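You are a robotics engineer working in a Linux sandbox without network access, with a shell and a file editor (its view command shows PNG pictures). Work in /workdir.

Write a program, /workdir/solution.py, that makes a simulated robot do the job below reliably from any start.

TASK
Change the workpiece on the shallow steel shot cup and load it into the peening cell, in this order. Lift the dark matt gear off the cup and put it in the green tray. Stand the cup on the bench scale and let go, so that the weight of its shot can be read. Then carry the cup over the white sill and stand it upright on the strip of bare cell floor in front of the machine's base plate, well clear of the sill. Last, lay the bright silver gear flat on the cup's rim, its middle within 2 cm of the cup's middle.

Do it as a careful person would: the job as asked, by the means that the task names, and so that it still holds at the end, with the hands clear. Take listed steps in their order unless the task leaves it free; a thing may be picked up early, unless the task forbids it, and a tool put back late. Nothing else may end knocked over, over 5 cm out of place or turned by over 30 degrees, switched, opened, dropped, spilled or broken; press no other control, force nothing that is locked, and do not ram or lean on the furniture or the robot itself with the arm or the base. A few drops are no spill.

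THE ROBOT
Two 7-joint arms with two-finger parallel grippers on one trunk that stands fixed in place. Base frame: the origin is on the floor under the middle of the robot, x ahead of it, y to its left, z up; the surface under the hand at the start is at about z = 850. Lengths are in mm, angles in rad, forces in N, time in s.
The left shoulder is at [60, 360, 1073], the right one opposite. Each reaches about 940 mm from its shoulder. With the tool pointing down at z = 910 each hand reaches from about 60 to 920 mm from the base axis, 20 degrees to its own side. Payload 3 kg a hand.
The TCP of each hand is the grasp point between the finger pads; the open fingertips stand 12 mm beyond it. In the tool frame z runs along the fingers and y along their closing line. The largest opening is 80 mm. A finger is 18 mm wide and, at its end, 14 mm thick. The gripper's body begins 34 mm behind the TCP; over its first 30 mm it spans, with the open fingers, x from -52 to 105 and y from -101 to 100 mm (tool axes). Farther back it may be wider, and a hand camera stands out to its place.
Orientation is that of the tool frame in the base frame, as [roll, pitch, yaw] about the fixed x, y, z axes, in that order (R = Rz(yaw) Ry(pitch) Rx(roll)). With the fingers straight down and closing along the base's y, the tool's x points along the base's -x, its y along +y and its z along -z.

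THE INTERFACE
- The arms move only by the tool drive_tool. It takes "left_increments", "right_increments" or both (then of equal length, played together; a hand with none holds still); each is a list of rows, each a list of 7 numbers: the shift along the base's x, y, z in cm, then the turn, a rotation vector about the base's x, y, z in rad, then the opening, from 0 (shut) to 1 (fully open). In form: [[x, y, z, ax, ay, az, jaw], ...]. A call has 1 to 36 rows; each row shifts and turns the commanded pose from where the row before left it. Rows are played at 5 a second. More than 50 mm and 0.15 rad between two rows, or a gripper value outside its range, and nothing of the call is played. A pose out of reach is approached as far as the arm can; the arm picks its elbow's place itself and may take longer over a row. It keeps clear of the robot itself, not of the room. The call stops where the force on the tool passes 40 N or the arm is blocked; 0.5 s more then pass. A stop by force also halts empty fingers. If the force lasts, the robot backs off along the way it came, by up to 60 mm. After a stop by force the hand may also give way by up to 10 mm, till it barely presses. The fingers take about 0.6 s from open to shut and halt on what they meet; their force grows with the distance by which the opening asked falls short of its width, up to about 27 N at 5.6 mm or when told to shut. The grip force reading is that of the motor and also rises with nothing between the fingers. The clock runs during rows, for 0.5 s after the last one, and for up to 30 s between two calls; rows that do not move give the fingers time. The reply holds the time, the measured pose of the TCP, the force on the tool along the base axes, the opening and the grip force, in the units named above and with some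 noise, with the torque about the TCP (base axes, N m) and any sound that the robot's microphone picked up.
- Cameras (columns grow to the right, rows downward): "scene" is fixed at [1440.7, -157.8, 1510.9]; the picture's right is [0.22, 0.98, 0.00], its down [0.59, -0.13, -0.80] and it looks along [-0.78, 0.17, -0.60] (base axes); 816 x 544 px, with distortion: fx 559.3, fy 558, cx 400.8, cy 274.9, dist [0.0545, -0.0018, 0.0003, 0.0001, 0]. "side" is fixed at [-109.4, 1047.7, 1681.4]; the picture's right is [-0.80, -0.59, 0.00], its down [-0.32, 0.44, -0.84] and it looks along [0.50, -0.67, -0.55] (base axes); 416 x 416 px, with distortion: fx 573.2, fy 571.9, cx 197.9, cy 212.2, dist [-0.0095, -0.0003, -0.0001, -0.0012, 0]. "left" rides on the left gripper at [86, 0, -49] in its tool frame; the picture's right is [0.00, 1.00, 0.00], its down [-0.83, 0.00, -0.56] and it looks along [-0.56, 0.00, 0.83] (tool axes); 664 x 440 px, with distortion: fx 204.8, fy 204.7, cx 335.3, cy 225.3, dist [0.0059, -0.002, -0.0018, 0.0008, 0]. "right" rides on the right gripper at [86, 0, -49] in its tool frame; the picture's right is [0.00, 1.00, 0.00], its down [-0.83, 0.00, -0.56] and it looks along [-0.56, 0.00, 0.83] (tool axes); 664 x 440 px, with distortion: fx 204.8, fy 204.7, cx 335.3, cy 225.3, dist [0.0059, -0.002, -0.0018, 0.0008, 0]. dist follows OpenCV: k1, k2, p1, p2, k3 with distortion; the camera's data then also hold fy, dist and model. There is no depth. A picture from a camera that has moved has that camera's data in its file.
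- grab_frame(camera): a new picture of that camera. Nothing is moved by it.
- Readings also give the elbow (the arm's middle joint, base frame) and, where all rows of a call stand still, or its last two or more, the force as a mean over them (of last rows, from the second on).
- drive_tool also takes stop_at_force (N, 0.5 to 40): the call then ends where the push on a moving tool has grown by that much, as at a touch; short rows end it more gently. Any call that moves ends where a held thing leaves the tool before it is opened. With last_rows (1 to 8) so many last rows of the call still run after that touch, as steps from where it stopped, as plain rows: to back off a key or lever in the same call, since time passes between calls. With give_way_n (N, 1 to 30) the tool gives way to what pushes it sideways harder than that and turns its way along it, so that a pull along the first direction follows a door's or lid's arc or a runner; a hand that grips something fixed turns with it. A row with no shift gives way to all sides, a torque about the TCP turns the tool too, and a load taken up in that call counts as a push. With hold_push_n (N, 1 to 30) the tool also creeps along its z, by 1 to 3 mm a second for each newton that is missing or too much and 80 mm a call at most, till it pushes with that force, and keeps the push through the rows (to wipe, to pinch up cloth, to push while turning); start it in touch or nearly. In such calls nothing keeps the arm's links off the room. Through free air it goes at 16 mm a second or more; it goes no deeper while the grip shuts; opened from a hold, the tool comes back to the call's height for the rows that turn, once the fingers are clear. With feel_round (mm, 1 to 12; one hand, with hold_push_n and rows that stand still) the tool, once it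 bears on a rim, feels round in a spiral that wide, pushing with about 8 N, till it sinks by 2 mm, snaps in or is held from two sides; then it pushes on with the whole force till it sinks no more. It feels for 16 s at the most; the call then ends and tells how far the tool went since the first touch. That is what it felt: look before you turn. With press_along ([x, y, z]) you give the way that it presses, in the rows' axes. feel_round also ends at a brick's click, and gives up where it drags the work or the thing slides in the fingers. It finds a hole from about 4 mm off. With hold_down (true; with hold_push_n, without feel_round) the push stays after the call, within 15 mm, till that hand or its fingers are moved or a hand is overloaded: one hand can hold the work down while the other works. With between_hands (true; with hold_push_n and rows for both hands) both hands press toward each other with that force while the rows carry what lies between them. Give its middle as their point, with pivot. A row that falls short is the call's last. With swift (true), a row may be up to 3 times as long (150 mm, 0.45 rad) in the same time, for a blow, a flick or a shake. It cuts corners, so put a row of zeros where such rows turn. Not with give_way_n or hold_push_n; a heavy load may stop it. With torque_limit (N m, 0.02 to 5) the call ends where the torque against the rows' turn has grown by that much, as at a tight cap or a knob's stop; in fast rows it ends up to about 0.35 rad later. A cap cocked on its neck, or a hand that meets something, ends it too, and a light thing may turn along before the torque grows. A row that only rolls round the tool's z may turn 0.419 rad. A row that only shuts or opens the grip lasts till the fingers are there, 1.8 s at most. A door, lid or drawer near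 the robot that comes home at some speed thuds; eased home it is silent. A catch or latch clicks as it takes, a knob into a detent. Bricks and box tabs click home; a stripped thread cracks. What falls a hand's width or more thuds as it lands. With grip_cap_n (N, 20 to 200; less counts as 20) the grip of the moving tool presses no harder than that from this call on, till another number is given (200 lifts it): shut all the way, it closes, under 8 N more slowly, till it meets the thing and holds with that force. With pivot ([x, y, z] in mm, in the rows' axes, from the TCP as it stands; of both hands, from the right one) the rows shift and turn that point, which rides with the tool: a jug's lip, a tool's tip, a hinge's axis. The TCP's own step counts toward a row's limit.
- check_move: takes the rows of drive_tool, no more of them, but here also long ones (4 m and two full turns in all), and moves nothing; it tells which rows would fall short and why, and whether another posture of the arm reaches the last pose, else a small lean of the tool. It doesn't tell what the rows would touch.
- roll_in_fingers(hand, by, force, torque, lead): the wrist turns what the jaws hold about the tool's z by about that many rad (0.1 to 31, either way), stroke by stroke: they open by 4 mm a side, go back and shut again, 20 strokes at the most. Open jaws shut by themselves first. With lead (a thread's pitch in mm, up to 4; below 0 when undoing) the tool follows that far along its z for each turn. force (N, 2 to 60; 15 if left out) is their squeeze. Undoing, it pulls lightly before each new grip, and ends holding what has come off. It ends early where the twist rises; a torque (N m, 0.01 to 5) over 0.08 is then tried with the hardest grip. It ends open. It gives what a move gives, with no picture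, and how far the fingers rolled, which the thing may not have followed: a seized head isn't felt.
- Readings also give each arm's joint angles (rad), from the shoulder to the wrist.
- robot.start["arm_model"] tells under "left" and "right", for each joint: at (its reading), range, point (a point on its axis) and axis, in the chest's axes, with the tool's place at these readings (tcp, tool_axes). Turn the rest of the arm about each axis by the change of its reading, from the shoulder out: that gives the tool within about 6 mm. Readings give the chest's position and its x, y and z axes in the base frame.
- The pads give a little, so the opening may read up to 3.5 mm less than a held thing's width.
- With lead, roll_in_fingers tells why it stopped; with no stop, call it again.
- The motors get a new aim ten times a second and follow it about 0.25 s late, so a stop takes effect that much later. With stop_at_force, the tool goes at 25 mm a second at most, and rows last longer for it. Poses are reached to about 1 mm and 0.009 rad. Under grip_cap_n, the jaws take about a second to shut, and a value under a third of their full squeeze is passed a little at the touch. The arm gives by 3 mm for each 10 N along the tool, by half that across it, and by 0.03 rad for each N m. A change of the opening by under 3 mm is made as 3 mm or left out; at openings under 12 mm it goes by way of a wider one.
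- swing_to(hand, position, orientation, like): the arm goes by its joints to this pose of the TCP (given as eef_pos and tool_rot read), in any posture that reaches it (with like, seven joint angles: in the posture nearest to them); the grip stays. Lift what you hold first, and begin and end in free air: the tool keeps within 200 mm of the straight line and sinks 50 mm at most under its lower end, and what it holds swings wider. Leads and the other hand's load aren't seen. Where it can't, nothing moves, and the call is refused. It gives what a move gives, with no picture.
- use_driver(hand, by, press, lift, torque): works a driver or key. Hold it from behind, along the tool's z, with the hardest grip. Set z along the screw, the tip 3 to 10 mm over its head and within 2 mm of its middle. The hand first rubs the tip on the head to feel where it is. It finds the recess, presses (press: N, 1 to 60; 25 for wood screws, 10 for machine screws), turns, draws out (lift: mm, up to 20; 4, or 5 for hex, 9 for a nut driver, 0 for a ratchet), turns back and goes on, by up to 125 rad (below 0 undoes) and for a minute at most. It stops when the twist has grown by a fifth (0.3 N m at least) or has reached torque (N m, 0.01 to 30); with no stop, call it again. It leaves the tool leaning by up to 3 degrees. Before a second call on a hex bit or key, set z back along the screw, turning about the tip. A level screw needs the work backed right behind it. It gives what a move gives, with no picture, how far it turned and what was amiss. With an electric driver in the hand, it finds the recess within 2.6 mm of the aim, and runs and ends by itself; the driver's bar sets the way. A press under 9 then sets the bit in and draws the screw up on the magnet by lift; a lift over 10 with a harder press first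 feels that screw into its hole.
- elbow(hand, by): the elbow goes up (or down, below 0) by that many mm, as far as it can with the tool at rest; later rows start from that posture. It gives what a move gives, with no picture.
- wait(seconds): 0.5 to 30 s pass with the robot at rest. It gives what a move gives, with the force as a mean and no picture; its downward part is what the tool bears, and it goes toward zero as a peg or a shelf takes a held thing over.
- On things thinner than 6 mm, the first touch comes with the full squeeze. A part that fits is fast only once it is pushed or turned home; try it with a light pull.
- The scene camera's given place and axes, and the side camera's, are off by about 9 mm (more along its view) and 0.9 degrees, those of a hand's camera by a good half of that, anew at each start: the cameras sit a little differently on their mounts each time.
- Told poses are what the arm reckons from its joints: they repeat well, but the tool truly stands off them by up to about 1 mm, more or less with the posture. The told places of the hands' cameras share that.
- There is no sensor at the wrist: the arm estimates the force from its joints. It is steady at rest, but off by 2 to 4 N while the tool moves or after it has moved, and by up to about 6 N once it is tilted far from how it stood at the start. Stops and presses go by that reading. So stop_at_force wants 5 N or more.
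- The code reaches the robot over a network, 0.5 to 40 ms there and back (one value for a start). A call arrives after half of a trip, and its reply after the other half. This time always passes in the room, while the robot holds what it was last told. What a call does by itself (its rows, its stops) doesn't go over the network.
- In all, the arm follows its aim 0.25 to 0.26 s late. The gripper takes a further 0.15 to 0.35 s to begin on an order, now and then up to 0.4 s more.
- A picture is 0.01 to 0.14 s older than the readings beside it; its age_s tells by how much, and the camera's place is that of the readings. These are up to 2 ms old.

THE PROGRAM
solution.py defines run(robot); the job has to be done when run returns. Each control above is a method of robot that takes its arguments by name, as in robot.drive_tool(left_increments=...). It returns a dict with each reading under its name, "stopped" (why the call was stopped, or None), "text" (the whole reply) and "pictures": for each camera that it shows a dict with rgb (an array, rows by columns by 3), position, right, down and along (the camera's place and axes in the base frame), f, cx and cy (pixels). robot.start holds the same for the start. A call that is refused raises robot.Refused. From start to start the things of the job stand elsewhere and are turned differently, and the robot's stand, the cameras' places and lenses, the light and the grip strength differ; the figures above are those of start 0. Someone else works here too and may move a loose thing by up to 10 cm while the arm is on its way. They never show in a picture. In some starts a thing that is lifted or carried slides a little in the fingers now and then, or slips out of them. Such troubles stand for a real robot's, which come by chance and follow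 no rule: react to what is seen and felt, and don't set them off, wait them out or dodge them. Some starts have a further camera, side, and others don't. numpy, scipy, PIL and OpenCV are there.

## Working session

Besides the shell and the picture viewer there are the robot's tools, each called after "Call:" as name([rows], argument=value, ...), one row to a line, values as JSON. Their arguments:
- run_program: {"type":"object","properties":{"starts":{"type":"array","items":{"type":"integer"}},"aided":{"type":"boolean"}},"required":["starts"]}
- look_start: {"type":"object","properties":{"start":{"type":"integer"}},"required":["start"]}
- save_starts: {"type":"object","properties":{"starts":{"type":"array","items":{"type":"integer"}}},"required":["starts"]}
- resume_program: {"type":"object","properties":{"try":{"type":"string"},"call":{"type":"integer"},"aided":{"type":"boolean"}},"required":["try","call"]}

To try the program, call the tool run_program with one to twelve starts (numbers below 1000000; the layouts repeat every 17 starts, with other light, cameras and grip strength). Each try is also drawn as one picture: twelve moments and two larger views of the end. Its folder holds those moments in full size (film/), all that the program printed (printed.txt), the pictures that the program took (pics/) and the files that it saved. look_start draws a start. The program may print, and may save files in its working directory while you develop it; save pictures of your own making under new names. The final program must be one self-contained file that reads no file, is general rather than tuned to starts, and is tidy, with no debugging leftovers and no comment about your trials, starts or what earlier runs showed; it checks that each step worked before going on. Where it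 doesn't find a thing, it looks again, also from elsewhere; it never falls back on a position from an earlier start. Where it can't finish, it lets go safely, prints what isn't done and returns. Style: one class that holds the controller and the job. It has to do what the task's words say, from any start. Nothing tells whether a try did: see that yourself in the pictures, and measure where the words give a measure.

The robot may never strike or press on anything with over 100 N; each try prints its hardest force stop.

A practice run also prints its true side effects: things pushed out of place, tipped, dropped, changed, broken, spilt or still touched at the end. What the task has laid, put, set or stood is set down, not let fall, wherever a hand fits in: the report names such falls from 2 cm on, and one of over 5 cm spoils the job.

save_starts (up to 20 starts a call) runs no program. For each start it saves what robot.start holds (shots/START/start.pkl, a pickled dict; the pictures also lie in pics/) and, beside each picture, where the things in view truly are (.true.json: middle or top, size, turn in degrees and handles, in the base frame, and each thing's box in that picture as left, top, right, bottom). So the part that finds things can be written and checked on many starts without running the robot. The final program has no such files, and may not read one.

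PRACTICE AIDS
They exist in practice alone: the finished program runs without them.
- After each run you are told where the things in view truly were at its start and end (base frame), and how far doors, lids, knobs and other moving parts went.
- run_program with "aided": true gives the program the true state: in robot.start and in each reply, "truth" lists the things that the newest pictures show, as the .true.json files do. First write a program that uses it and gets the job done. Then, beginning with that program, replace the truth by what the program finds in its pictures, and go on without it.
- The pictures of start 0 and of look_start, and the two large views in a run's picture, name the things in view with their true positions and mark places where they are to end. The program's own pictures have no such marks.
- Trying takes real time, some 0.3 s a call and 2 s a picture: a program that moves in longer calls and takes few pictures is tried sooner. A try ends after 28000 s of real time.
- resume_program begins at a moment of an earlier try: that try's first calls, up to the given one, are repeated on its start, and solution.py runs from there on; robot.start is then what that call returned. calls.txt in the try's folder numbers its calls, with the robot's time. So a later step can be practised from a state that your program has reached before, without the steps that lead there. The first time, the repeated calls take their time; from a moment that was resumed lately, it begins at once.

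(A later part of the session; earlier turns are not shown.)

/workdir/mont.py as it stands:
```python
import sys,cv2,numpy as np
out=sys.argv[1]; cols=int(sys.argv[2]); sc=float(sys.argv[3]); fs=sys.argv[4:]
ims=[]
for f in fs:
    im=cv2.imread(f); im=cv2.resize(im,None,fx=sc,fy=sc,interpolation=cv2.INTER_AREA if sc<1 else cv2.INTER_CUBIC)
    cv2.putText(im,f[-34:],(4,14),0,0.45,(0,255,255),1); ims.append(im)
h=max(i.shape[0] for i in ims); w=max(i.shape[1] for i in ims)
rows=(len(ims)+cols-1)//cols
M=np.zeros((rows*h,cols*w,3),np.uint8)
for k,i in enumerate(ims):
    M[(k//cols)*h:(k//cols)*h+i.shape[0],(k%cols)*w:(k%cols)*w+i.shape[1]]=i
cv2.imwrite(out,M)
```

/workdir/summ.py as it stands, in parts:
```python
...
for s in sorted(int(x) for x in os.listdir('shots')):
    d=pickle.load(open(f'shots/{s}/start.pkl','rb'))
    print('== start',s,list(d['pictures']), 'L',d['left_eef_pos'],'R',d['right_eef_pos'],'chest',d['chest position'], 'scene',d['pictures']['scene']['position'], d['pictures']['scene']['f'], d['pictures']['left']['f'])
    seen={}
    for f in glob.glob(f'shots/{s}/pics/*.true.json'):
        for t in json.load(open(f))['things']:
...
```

View /workdir/v/a.png

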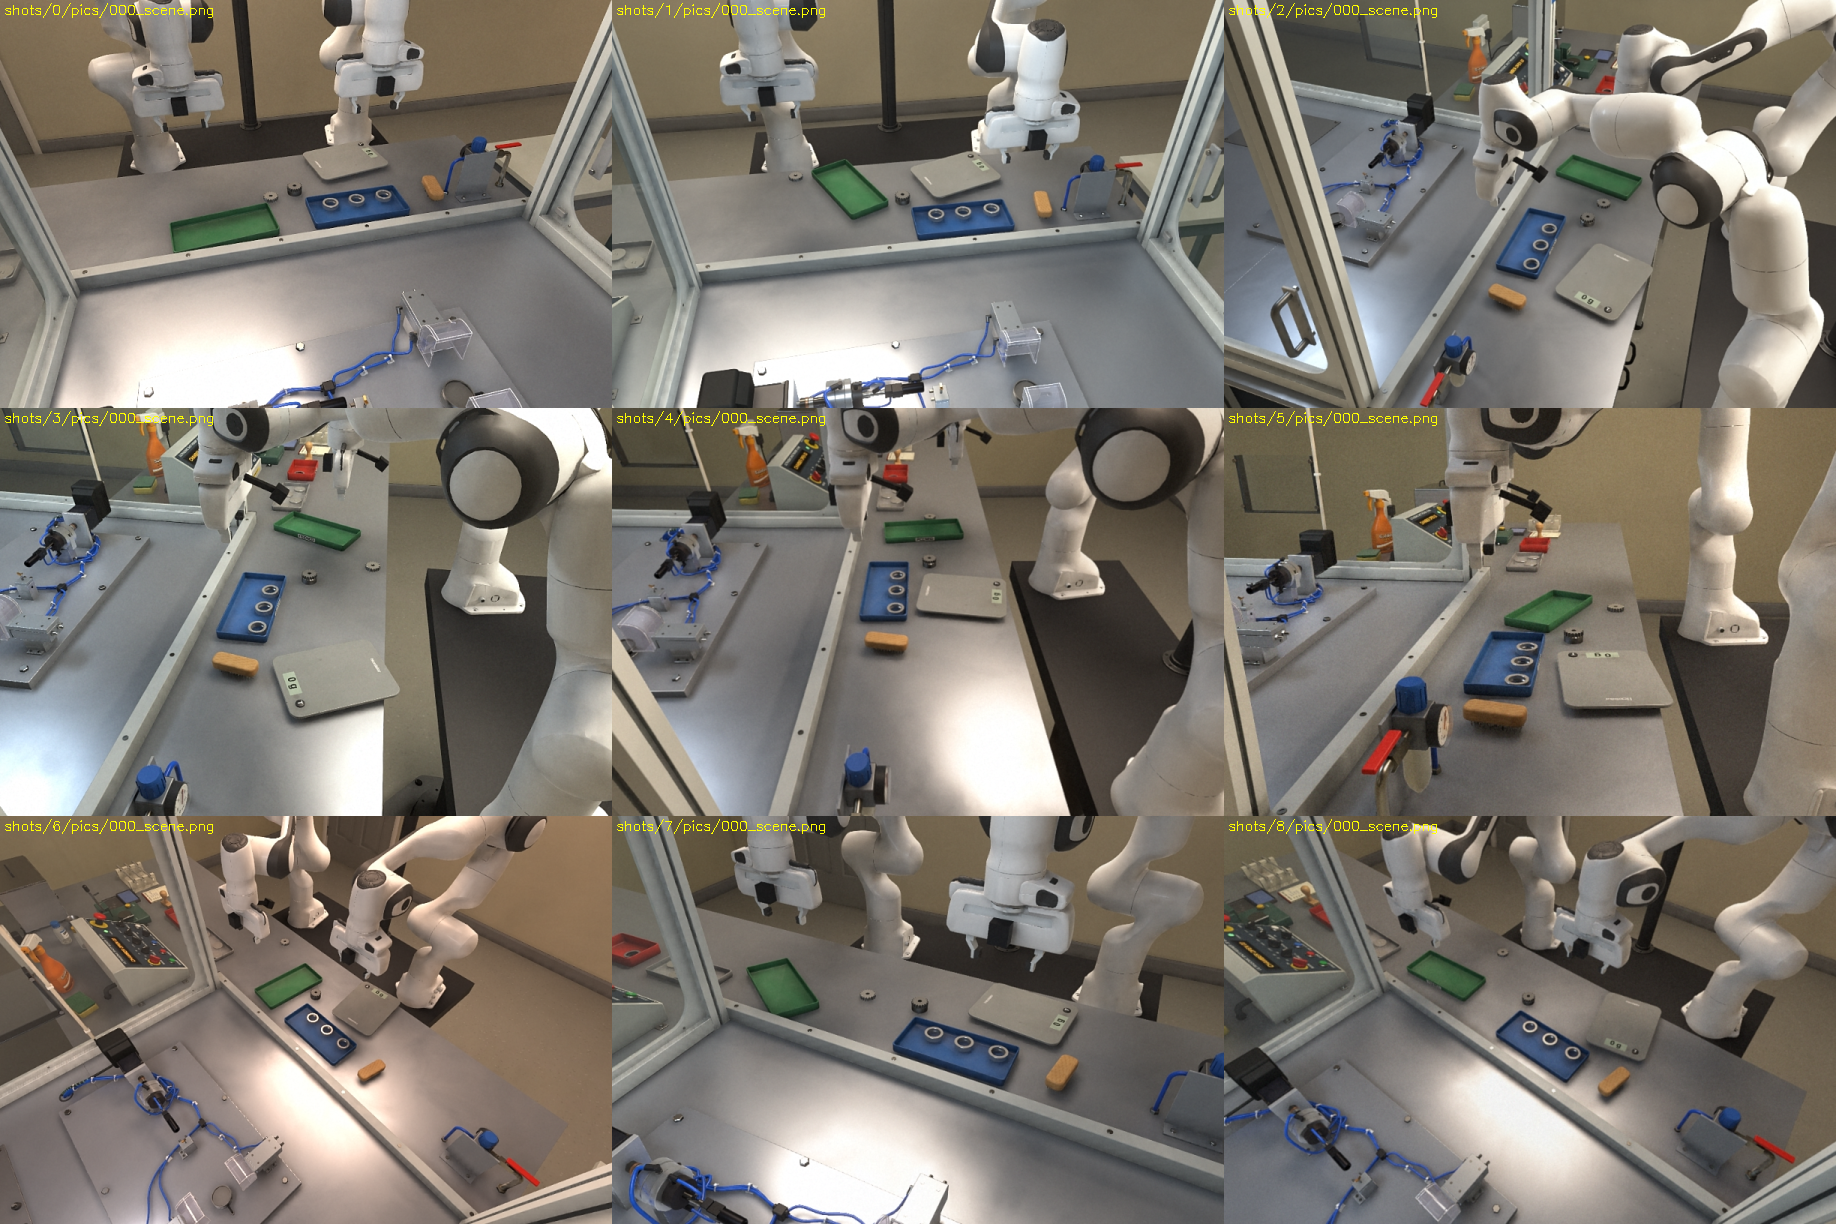

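View /workdir/v/b.png

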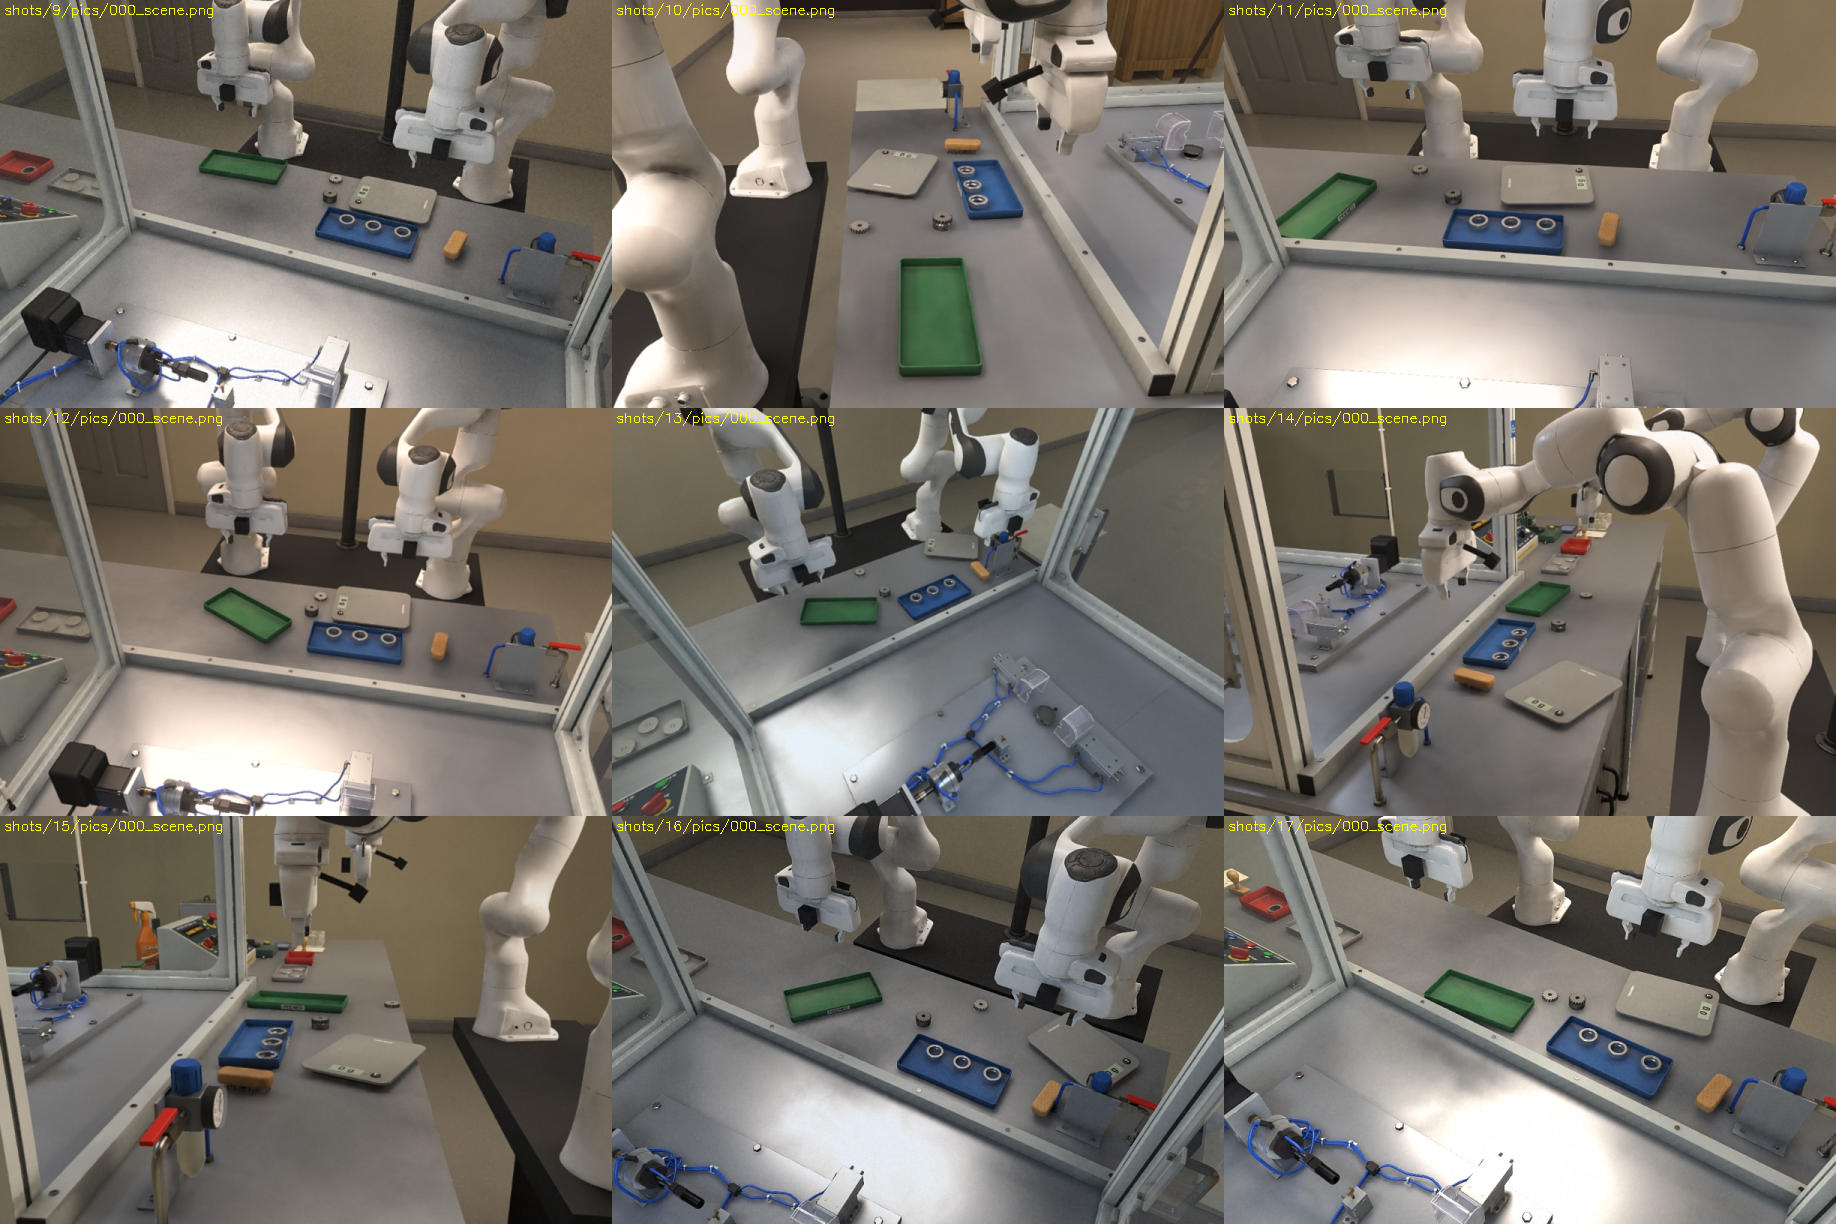

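```bash
cd /workdir; python3 mont.py v/a.png 3 0.9 shots/{0,1,2,3,4,5}/pics/000_{left,right}.png
```

```text
(no output)
```

View /workdir/v/a.png

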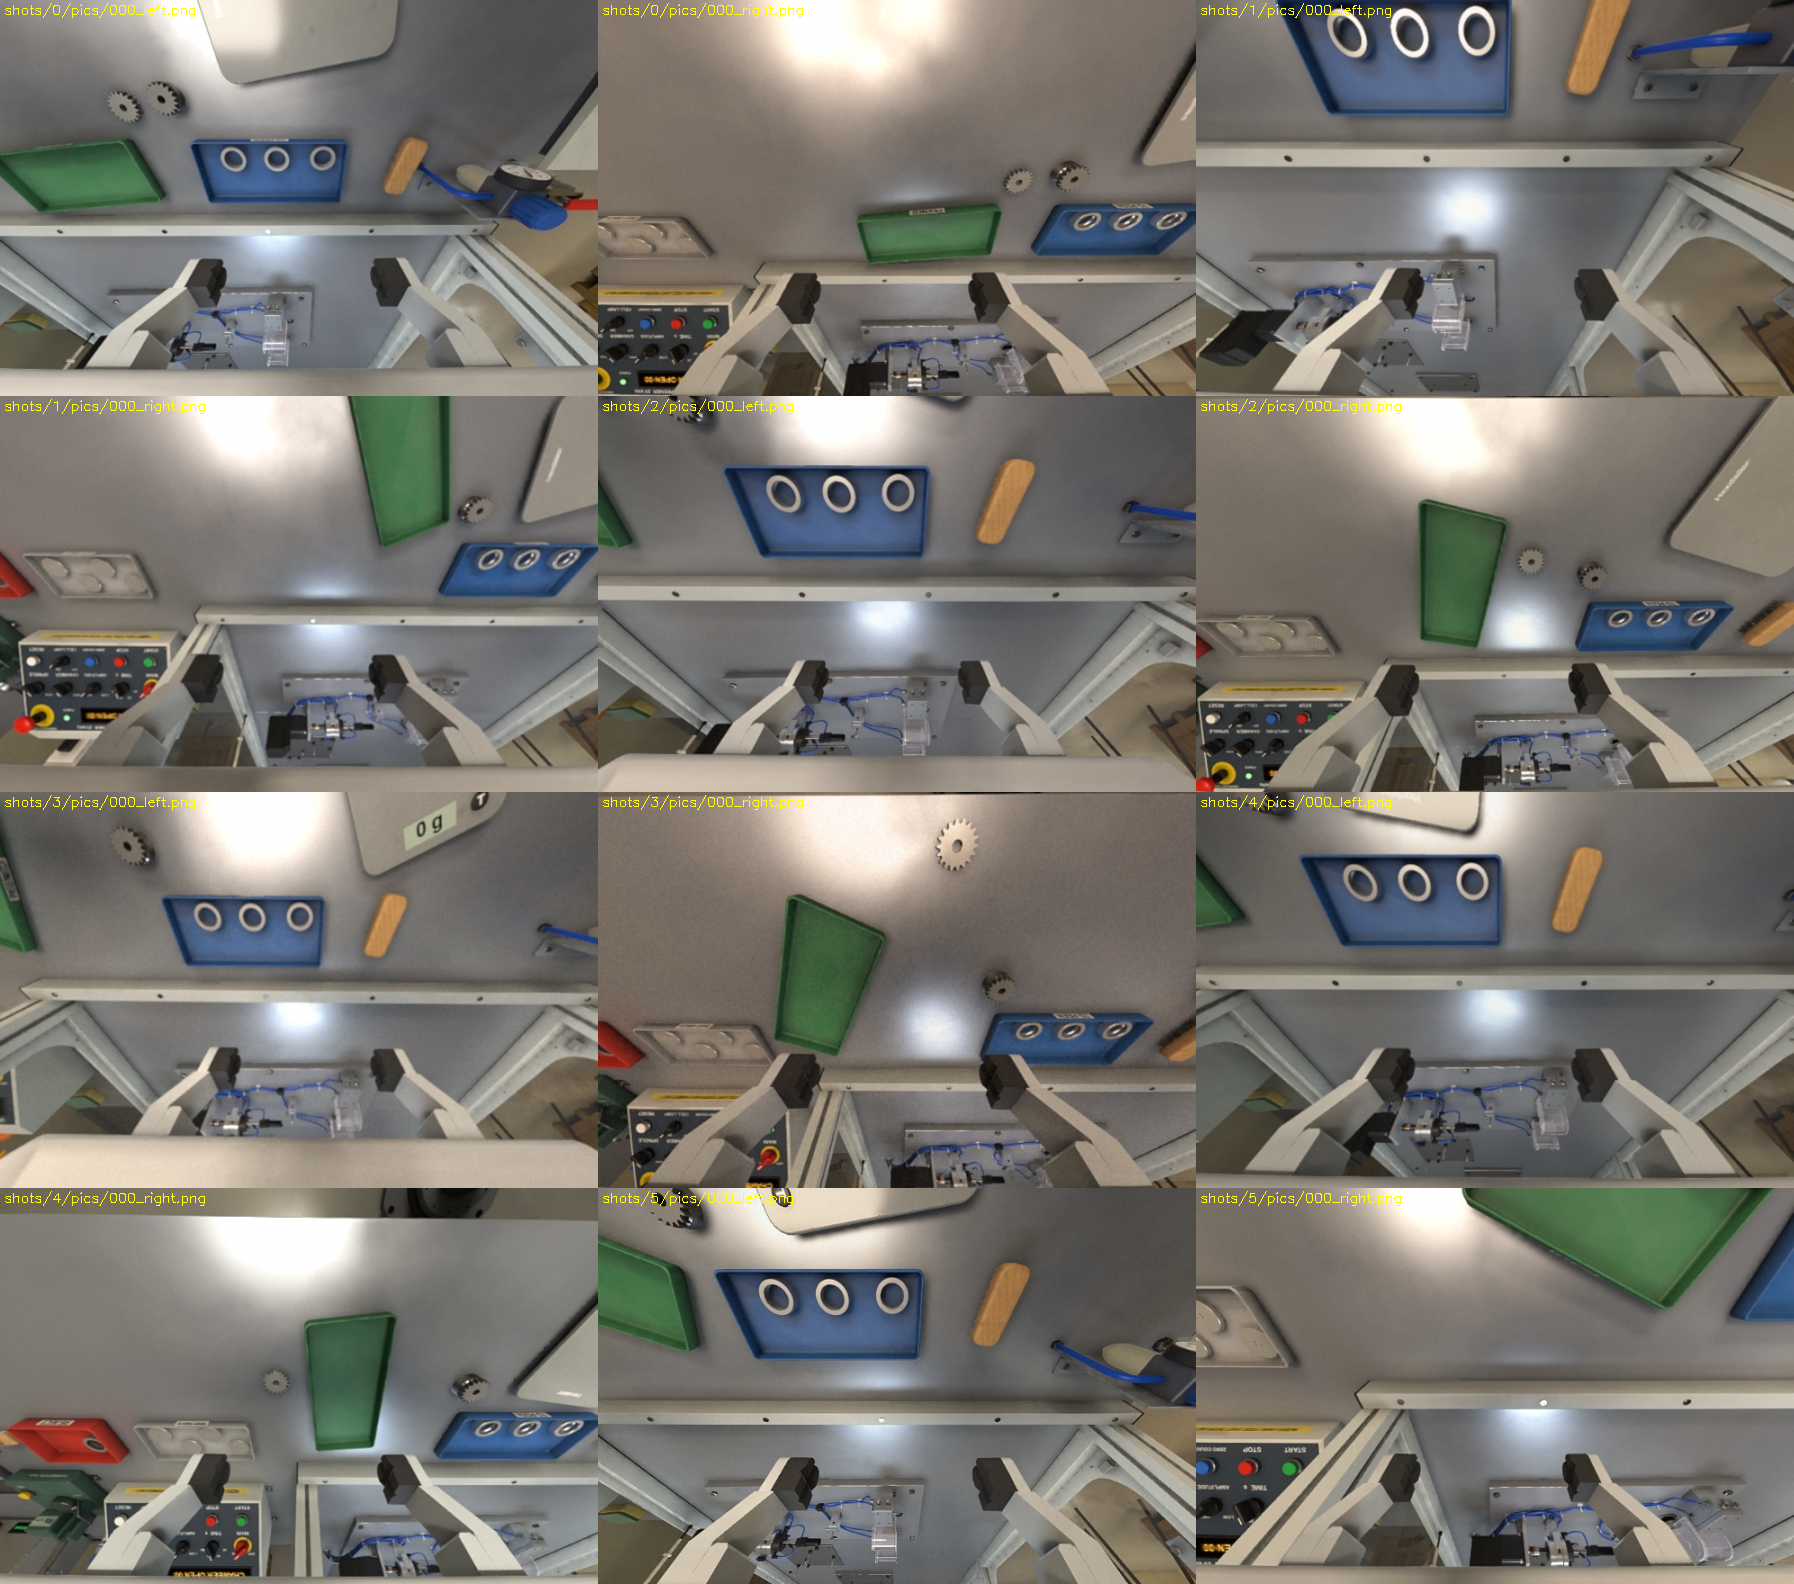

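```bash
cd /workdir; cat > geo.py <<'E'
import numpy as np, cv2, pickle, json, glob
from scipy.spatial.transform import Rotation as Rot
def load(s): return pickle.load(open(f'shots/{s}/start.pkl','rb'))
def truth(s):
    out={}
    for f in glob.glob(f'shots/{s}/pics/*.true.json'):
        for t in json.load(open(f))['things']:
            if 'centre' in t or t['name']=='cell floor': out[t['name']]=t
    return out
def project(p,P):
    d=np.asarray(P,float)-p['position']
    z=d@p['along']; z=np.where(z>1,z,np.nan)
    x=d@p['right']/z; y=d@p['down']/z
    k1,k2,p1,p2,k3=p.get('dist',[0]*5)
    r2=x*x+y*y; g=1+r2*(k1+r2*(k2+r2*k3))
    u=x*g+2*p1*x*y+p2*(r2+2*x*x); v=y*g+p1*(r2+2*y*y)+2*p2*x*y
    u=np.where(r2<5,u,np.nan)
    return np.stack([p['cx']+p['f']*u,p['cy']+p.get('fy',p['f'])*v],-1)
def ortho(p,x0,x1,y0,y1,z,res):
    xs=np.arange(x0,x1,res); ys=np.arange(y0,y1,res)
    X,Y=np.meshgrid(xs,ys,indexing='ij')
    uv=np.nan_to_num(project(p,np.stack([X,Y,np.full_like(X,z)],-1)),nan=-10).astype(np.float32)
    return cv2.remap(p['rgb'],uv[...,0],uv[...,1],cv2.INTER_CUBIC)
def grid(im,x0,y0,res,step=100):
    im=im.copy()
    for x in range(int(np.ceil(x0/step))*step,int(x0+im.shape[0]*res),step):
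        r=int((x-x0)/res); im[r,::4]=(255,0,0); cv2.putText(im,str(x),(2,r-2),0,0.4,(255,255,0),1)
    for y in range(int(np.ceil(y0/step))*step,int(y0+im.shape[1]*res),step):
        c=int((y-y0)/res); im[::4,c]=(255,0,0); cv2.putText(im,str(y),(c+2,10),0,0.4,(255,255,0),1)
    return im
E
python3 - <<'E'
from geo import *
for s in range(20):
    d=load(s)
    o=[]
    for h in ('left','right'):
        p=d['pictures'][h]
        R=Rot.from_euler('xyz',d[h+'_tool_rot']).as_matrix()
        o.append((np.round(R.T@(p['position']-d[h+'_eef_pos']),1),np.round(R.T@p['along'],3),p['f'],p['cx'],p['cy'],p['rgb'].shape[:2],p['dist'][:2]))
    print(s,*o[0],'|',*o[1][:2])
ims=[]
for s,c in ((0,'scene'),(13,'scene')):
    d=load(s)
    ims.append(grid(ortho(d['pictures'][c],200,1300,-700,700,850.,1.5),200,-700,1.5))
cv2.imwrite('v/a.png',np.hstack(ims)[...,::-1])
E
```

```text
0 [ 86.7   0.7 -48.9] [-0.561  0.     0.828] 204.8 335.3 225.3 (440, 664) [ 0.0059 -0.002 ] | [ 86.3  -0.1 -49.1] [-0.562  0.001  0.827]
1 [ 87.3   0.5 -48.8] [-0.561 -0.001  0.828] 204.8 335.3 225.3 (440, 664) [ 0.0059 -0.002 ] | [ 86.8  -0.  -49.7] [-0.561 -0.002  0.828]
2 [ 83.6  -0.6 -46.6] [-0.561  0.     0.828] 204.8 335.3 225.3 (440, 664) [ 0.0059 -0.002 ] | [ 85.6   0.  -49.2] [-0.562  0.     0.827]
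3 [ 84.    0.4 -47.9] [-0.563  0.002  0.827] 204.8 335.3 225.3 (440, 664) [ 0.0059 -0.002 ] | [ 85.7   0.6 -49.6] [-0.563  0.002  0.827]
4 [ 88.7   0.3 -47.7] [-0.563 -0.001  0.826] 204.8 335.3 225.3 (440, 664) [ 0.0059 -0.002 ] | [ 86.3  -0.3 -49.6] [-0.563 -0.001  0.827]
5 [ 85.4  -0.2 -48.5] [-0.562  0.     0.827] 204.8 335.3 225.3 (440, 664) [ 0.0059 -0.002 ] | [ 85.7  -0.1 -49.4] [-0.563  0.     0.827]
6 [ 85.3  -0.6 -48.8] [-0.561 -0.001  0.828] 204.8 335.3 225.3 (440, 664) [ 0.0059 -0.002 ] | [ 85.4   0.1 -49.5] [-0.561 -0.001  0.828]
7 [ 85.1   0.4 -48.8] [-0.563  0.003  0.827] 204.8 335.3 225.3 (440, 664) [ 0.0059 -0.002 ] | [ 85.8   0.8 -49.7] [-0.562  0.002  0.827]
8 [ 84.7   0.3 -48.4] [-0.562 -0.002  0.827] 204.8 335.3 225.3 (440, 664) [ 0.0059 -0.002 ] | [ 85.5   0.7 -49.7] [-0.562 -0.002  0.827]
9 [ 86.7  -0.7 -48.7] [-0.561  0.001  0.828] 204.8 335.3 225.3 (440, 664) [ 0.0059 -0.002 ] | [ 86.3  -0.4 -49.5] [-0.561  0.     0.828]
10 [ 84.7  -0.3 -48.4] [-0.563 -0.001  0.827] 204.8 335.3 225.3 (440, 664) [ 0.0059 -0.002 ] | [ 85.1   0.4 -49.5] [-0.562 -0.001  0.827]
11 [ 87.2   0.5 -48.8] [-0.562 -0.     0.827] 204.8 335.3 225.3 (440, 664) [ 0.0059 -0.002 ] | [ 86.4  -0.3 -49.6] [-0.562  0.     0.827]
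12 [ 86.2  -1.  -48.8] [-0.563 -0.001  0.827] 204.8 335.3 225.3 (440, 664) [ 0.0059 -0.002 ] | [ 86.2  -0.2 -49.3] [-0.563 -0.002  0.826]
13 [ 87.2  -0.8 -48.7] [-0.562 -0.001  0.827] 204.8 335.3 225.3 (440, 664) [ 0.0059 -0.002 ] | [ 86.   -0.6 -49.8] [-0.562 -0.002  0.827]
14 [ 86.9   0.4 -49.1] [-0.562 -0.002  0.827] 204.8 335.3 225.3 (440, 664) [ 0.0059 -0.002 ] | [ 86.5  -0.2 -49.4] [-0.562 -0.001  0.827]
15 [ 84.9   1.  -49. ] [-0.564 -0.001  0.826] 204.8 335.3 225.3 (440, 664) [ 0.0059 -0.002 ] | [ 86.    0.5 -49.9] [-0.564  0.     0.826]
16 [ 85.7  -1.  -48.7] [-0.563  0.001  0.826] 204.8 335.3 225.3 (440, 664) [ 0.0059 -0.002 ] | [ 85.6  -0.4 -50. ] [-0.562  0.001  0.827]
17 [ 85.3   1.  -48.9] [-0.563 -0.001  0.826] 204.8 335.3 225.3 (440, 664) [ 0.0059 -0.002 ] | [ 85.7   0.5 -49.7] [-0.563  0.     0.826]
18 [ 86.5   0.3 -48.7] [-0.562  0.002  0.827] 204.8 335.3 225.3 (440, 664) [ 0.0059 -0.002 ] | [ 86.5  -0.2 -49.7] [-0.563  0.001  0.827]
19 [ 85.4  -0.8 -48.8] [-0.562 -0.003  0.827] 204.8 335.3 225.3 (440, 664) [ 0.0059 -0.002 ] | [ 85.5  -0.3 -49.5] [-0.561 -0.003  0.828]
```

View /workdir/v/a.png

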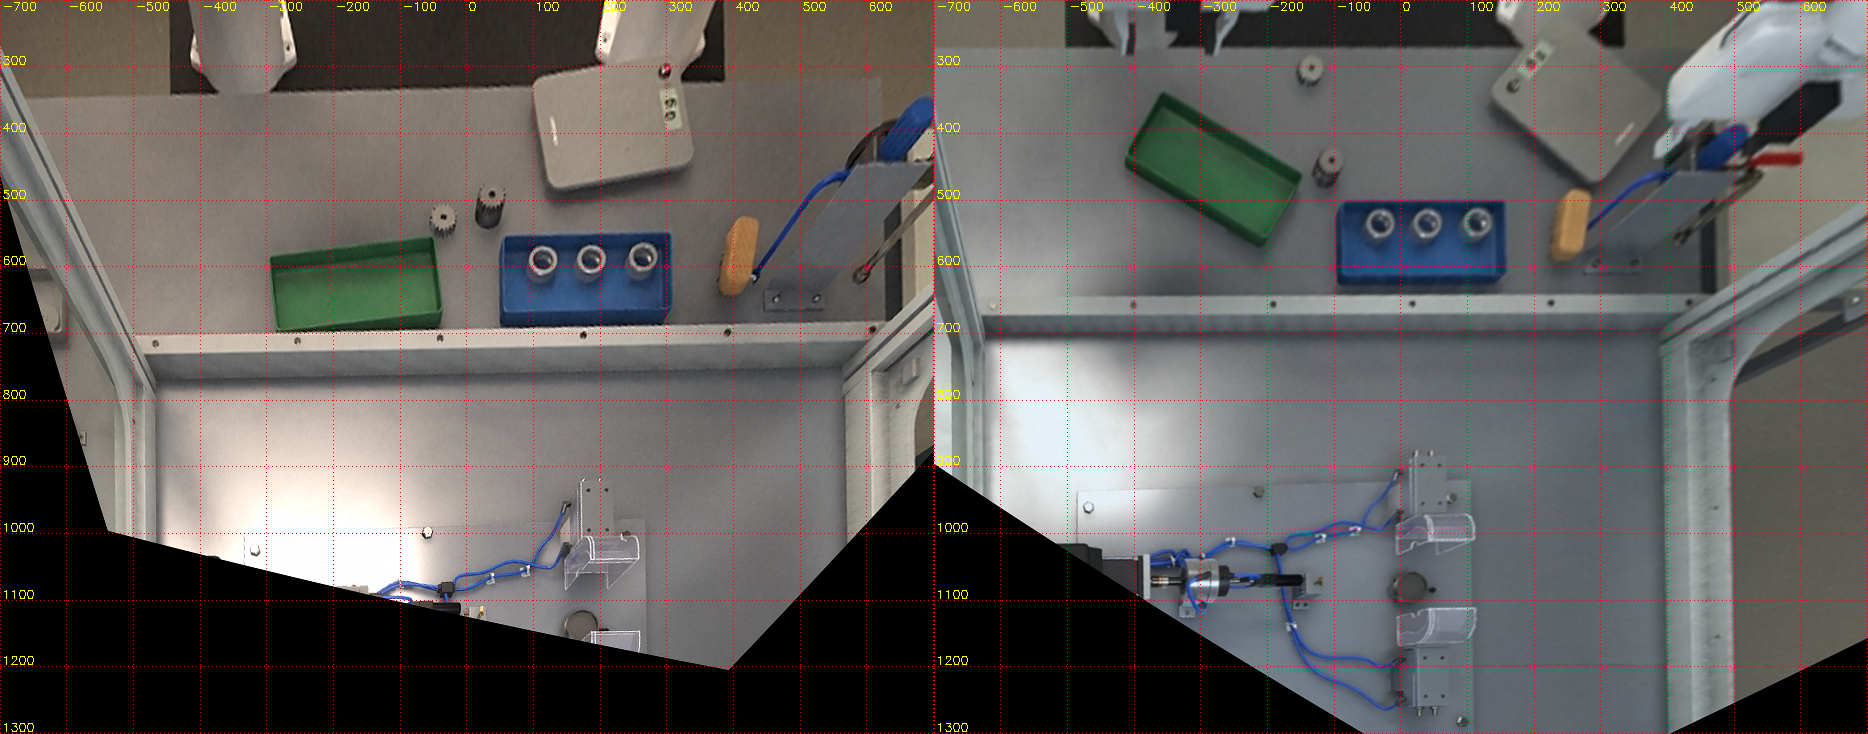

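```bash
cd /workdir; cat > solution.py <<'E'
import numpy as np, time
from scipy.spatial.transform import Rotation as Rot
DOWN=np.diag([-1.,1,-1])
def ori(yaw=0,tilt=0):
    return Rot.from_euler('z',yaw).as_matrix()@Rot.from_euler('y',-tilt).as_matrix()@DOWN
class C:
    def __init__(s,robot):
        s.r=robot; s.st=robot.start; s.jaw={'left':1.,'right':1.}
        s.truth={}
        s.upd(robot.start)
    def upd(s,r):
        s.st=r
        for t in r.get('truth',[]):
            if 'centre' in t or t['name']=='cell floor': s.truth[t['name']]=np.array(t.get('centre',t.get('top')))
    def pose(s,h): return np.array(s.st[h+'_eef_pos']),Rot.from_euler('xyz',s.st[h+'_tool_rot']).as_matrix()
    def go(s,h,p,R=None,jaw=None,step=30,**k):
        p0,R0=s.pose(h)
        if jaw is not None: s.jaw[h]=jaw
        d=np.array(p)-p0; w=Rot.from_matrix(R@R0.T).as_rotvec() if R is not None else np.zeros(3)
        n=int(max(1,np.ceil(np.linalg.norm(d)/step),np.ceil(np.linalg.norm(w)/0.14)))
        rows=[[*(d/n/10),*(w/n),s.jaw[h]]]*n
        t=time.time()
        r=s.r.drive_tool(**{h+'_increments':[list(map(float,x)) for x in rows]},**k); s.upd(r)
        p1,R1=s.pose(h)
        print(h,np.round(p,1),'->',p1,'rot err',np.round(Rot.from_matrix(R1@(R if R is not None else R0).T).as_rotvec(),3),'F',r[h+'_ft_force'],'w',r[h+'_grip_width'],r[h+'_finger_force'],r['stopped'],r['clock'],list(r['pictures']),round(time.time()-t,2))
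        return r
    def look(s,h):
        t=time.time()
        r=s.r.grab_frame(camera=h)
        p=r['pictures'][h]; P,R=s.pose(h)
        print('  look',np.round(R.T@(p['position']-P),1),np.round(R.T@p['along'],4),np.round(R.T@p['right'],4),p['age_s'],round(time.time()-t,2))
        return r
def run(robot):
    c=C(robot); h='right'
    print(robot.start['truth'][:2])
    g=c.truth['matt gear'].copy(); tray=c.truth['finished parts tray'].copy(); sc=c.truth['bench scale'].copy(); bg=c.truth['bright gear'].copy(); cf=c.truth['cell floor'].copy()
    r=c.go('left',[450,420,1150],ori()); print(r['text']); print(list(r))
    c.go(h,[g[0],g[1],1050],ori()); r=c.look(h); print(r['text'],list(r))
    c.go(h,[g[0],g[1],960],ori()); c.look(h)
    c.go(h,[g[0],g[1],920],ori()); c.look(h)
    c.go(h,[g[0],g[1],920],ori(1.2)); c.look(h)
    c.go(h,[g[0],g[1],920],ori(-1.2)); c.look(h)
    c.go(h,[g[0],g[1],920],ori(0),jaw=0); c.look(h)
    print(robot.check_move(right_increments=[[45,0,0,0,0,0,0]]))
    c.go(h,[g[0]-70,g[1]-30,920],ori(0))
    c.go(h,[g[0]-70,g[1]-30,872],ori(0))
    r=c.go(h,[g[0]-70,g[1]-30,850],ori(0),step=2,stop_at_force=6); print(r['text'])
    r=robot.wait(seconds=1); print(r['text']); c.upd(r)
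    c.go(h,[g[0]-70,g[1]-30,920],ori(0))
    c.go(h,[g[0],g[1],920],ori(0),jaw=1)
    c.go(h,[g[0],g[1],878],ori(0),step=10); c.look(h)
    r=c.go(h,[g[0],g[1],878],ori(0),jaw=0); print(r['text']); c.look(h)
    c.go(h,[g[0],g[1],920],ori(0),step=10); c.look(h)
    c.go(h,[tray[0],tray[1],920],ori(0)); c.look(h)
    r=c.go(h,[tray[0],tray[1],860],ori(0),step=3,stop_at_force=6); print(r['text'])
    c.go(h,c.pose(h)[0],ori(0),jaw=0.8)
    c.go(h,[tray[0],tray[1],940],ori(0)); c.look(h)
    c.go(h,[g[0],g[1],940],ori(0),jaw=1); c.look(h)
    c.go(h,[g[0],g[1],900],ori(0)); c.look(h)
    c.go(h,[g[0],g[1],864],ori(0),step=10); c.look(h)
    c.go(h,[g[0],g[1],864],ori(0),jaw=0); c.look(h)
    c.go(h,[g[0],g[1],910],ori(0),step=10); c.look(h)
    c.go(h,[sc[0],sc[1],910],ori(0),step=20); c.look(h)
    r=c.go(h,[sc[0],sc[1],875],ori(0),step=2,stop_at_force=6); print(r['text'])
    c.go(h,c.pose(h)[0],ori(0),jaw=1)
    c.go(h,[sc[0],sc[1],930],ori(0)); c.look(h)
    c.go(h,[sc[0],sc[1],1020],ori(0)); c.look(h)
    c.go(h,[bg[0],bg[1],1020],ori(0)); c.look(h)
    c.go(h,[bg[0],bg[1],910],ori(0)); c.look(h)
    c.go(h,[bg[0],bg[1],1020],ori(0))
    c.go(h,[750,-150,1020],ori(0)); c.look(h)
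    c.go(h,[820,-150,950],ori(0)); c.look(h)
    robot.grab_frame(camera='scene'); robot.grab_frame(camera='side')
E
```

```text
(no output)
```

Call:
run_program(starts=[0], aided=true)

```text
start 0: the program ran to its end; ended at 65 s after 61 calls; force stops 0; side effects: none; picture: runs/002_start0/film.png
truly, at the start (base frame, mm): matt gear middle [500.0, 39.0, 869.0], turned -90.0 degrees; finished parts tray top [625.0, -164.0, 853.0], turned -84.0 degrees; shot cup middle [500.0, 39.0, 857.0], turned -90.0 degrees; bench scale middle [384.0, 222.0, 859.0], turned -171.0 degrees; cell floor top [878.0, 30.0, 850.0], turned -90.0 degrees; bright gear middle [512.0, -30.0, 855.0], turned -26.0 degrees; bearing ring middle [587.0, 265.0, 860.0], turned -90.0 degrees; bearing ring middle [588.0, 188.0, 860.0], turned -81.0 degrees; raw parts tray middle [615.0, 179.0, 861.0], turned -90.0 degrees; bearing ring middle [588.0, 116.0, 860.0], turned -72.0 degrees; finished parts tray middle [625.0, -164.0, 861.0], turned -84.0 degrees; nail brush middle [600.0, 399.0, 867.0], turned -10.0 degrees; pressure knob middle [605.0, 500.0, 993.0], turned to 240.0 degrees (shut 0.0, open 320.0); pressure gauge needle middle [570.0, 498.0, 960.0], turned to 162.0 degrees (shut 0.0, open 270.0); bench scale tare button middle [316.0, 298.0, 869.0], slid to -0.0 (shut 0.0, open 2.0); air valve lever middle [605.0, 587.0, 977.0], turned to 90.0 degrees (shut 0.0, open 90.0)
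truly, at the end (base frame, mm): matt gear middle [624.0, -165.0, 859.0], turned -90.0 degrees; finished parts tray top [625.0, -164.0, 853.0], turned -84.0 degrees; shot cup middle [381.0, 221.0, 875.0], turned -90.0 degrees; bench scale middle [384.0, 222.0, 859.0], turned -171.0 degrees; cell floor top [878.0, 30.0, 850.0], turned -90.0 degrees; bright gear middle [510.0, -10.0, 855.0], turned -25.0 degrees; finished parts tray middle [625.0, -164.0, 861.0], turned -84.0 degrees; pressure knob middle [605.0, 500.0, 993.0], turned to 240.0 degrees (shut 0.0, open 320.0); pressure gauge needle middle [570.0, 498.0, 960.0], turned to 162.0 degrees (shut 0.0, open 270.0); air valve lever middle [605.0, 587.0, 977.0], turned to 90.0 degrees (shut 0.0, open 90.0); nail brush middle [600.0, 399.0, 867.0], turned -10.0 degrees; spindle chuck middle [1147.0, -132.0, 943.0], turned to 0.0 degrees (shut 0.0, open 360.0); bench scale tare button middle [316.0, 298.0, 869.0], slid to -0.0 (shut 0.0, open 2.0); bearing ring middle [587.0, 265.0, 860.0], turned -90.0 degrees; bearing ring middle [588.0, 116.0, 860.0], turned -72.0 degrees; near chamber shell middle [1059.0, 155.0, 937.0], slid to 0.0 (shut 44.0, open 0.0)
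truly, parts that move: pressure knob turns from 0 (shut) to 320 (open) degrees: 240 at the start, 240 to 240 on the way, 240 at the end; pressure gauge needle turns from 0 (shut) to 270 (open) degrees: 162 at the start, 162 to 162 on the way, 162 at the end; bench scale tare button slides from 0 (shut) to 2 (open) mm: -0 at the start, -0 to -0 on the way, -0 at the end; air valve lever turns from 0 (shut) to 90 (open) degrees: 90 at the start, 90 to 90 on the way, 90 at the end; spindle chuck turns from 0 (shut) to 360 (open) degrees: 0 at the start, 0 to 0 on the way, 0 at the end; near chamber shell slides from 44 (shut) to 0 (open) mm: 0 at the start, 0 to 0 on the way, 0 at the end
1]
left_tool_rot: [3.141, 0.0, -3.141]
left_ft_force: [0.0, 0.0, -1.0]
left_moment: [-0.23, -0.03, -0.2]
left_grip_width: 80.0
left_finger_force: 0.0
left_joint angles: [-0.014, -0.524, -0.115, 2.381, -0.061, 1.283, -0.096]
left_elbow: [-27.0, 368.0, 1388.1]
right_eef_pos: [384.6, 221.7, 890.0]
right_tool_rot: [3.136, 0.0, -3.14]
right_ft_force: [-1.7, -0.8, 1.9]
right_moment: [-0.08, -0.19, 0.05]
right_grip_width: 38.9
right_finger_force: 25.9
right_joint angles: [0.768, 0.592, 0.332, 1.745, -0.241, 0.84, 1.206]
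right_elbow: [214.9, -173.0, 1292.1]
right joints allow a turn about the tool's z of: [1.396, -5.236]
chest position: [0.2, 0.0, 1072.9]
chest axes: [[1.0, 0.0, 0.0], [0.0, 1.0, 0.0], [0.0, 0.0, 1.0]]
stopped in row 12 (right hand): the force on the tool changed by as much as was asked; the commanded pose now lies on the row's line, as far along as the tool got
right [384.6 221.7 890. ] -> [383.4 221.6 890. ] rot err [ 0.001  0.002 -0.005] F [-1.7, -0.9, 1.4] w 80.0 0.0 None 53.1 [] 3.07
right [384. 222. 930.] -> [385.2 222.9 929.2] rot err [-0.007  0.002 -0.004] F [-0.8, -0.4, -1.1] w 80.0 0.1 None 54.1 [] 1.28
  look [ 86.3   0.1 -49.3] [-5.618e-01 -4.000e-04  8.273e-01] [-1.e-04  1.e+00  5.e-04] 0.034 1.83
right [ 384.  222. 1020.] -> [ 383.4  221.8 1021.1] rot err [ 0.001 -0.004  0.002] F [-2.6, -0.2, 0.0] w 80.0 0.1 None 55.5 [] 1.8
  look [ 86.3  -0.1 -49.2] [-5.608e-01  2.000e-04  8.280e-01] [7.e-04 1.e+00 3.e-04] 0.051 1.27
right [ 512.  -30. 1020.] -> [ 512.8  -30.4 1020.2] rot err [ 0.002 -0.004  0.004] F [-2.1, 0.5, -0.1] w 80.0 0.0 None 58.0 [] 4.18
  look [ 86.5  -0.1 -49.5] [-5.608e-01 -1.000e-04  8.279e-01] [2.e-04 1.e+00 3.e-04] 0.03 1.38
right [512. -30. 910.] -> [511.8 -29.6 909.6] rot err [0.004 0.004 0.004] F [-1.9, -1.7, 1.5] w 80.0 0.0 None 59.5 [] 1.79
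  look [ 86.3   0.3 -49.6] [-5.615e-01 -8.000e-04  8.275e-01] [-1.e-04  1.e+00  8.e-04] 0.047 1.67
right [ 512.  -30. 1020.] -> [ 511.8  -30.9 1019.1] rot err [-0.005  0.002 -0.006] F [-1.4, -0.9, 0.6] w 80.0 0.0 None 60.8 [] 1.94
right [ 750 -150 1020] -> [ 749.8 -148.8 1021.1] rot err [ 0.004 -0.    -0.002] F [-2.7, -0.2, -0.1] w 80.0 0.0 None 63.2 [] 3.67
  look [ 86.2   0.1 -49.5] [-5.611e-01 -6.000e-04  8.278e-01] [5.e-04 1.e+00 1.e-03] 0.037 1.29
right [ 820 -150  950] -> [ 820.3 -150.5  948.8] rot err [ 0.002 -0.    -0.002] F [-2.0, -1.0, 0.8] w 80.0 0.1 None 64.7 [] 2.46
  look [ 86.1  -0.1 -49.3] [-5.612e-01 -3.000e-04  8.278e-01] [-3.e-04  1.e+00  3.e-04] 0.037 2.13
```

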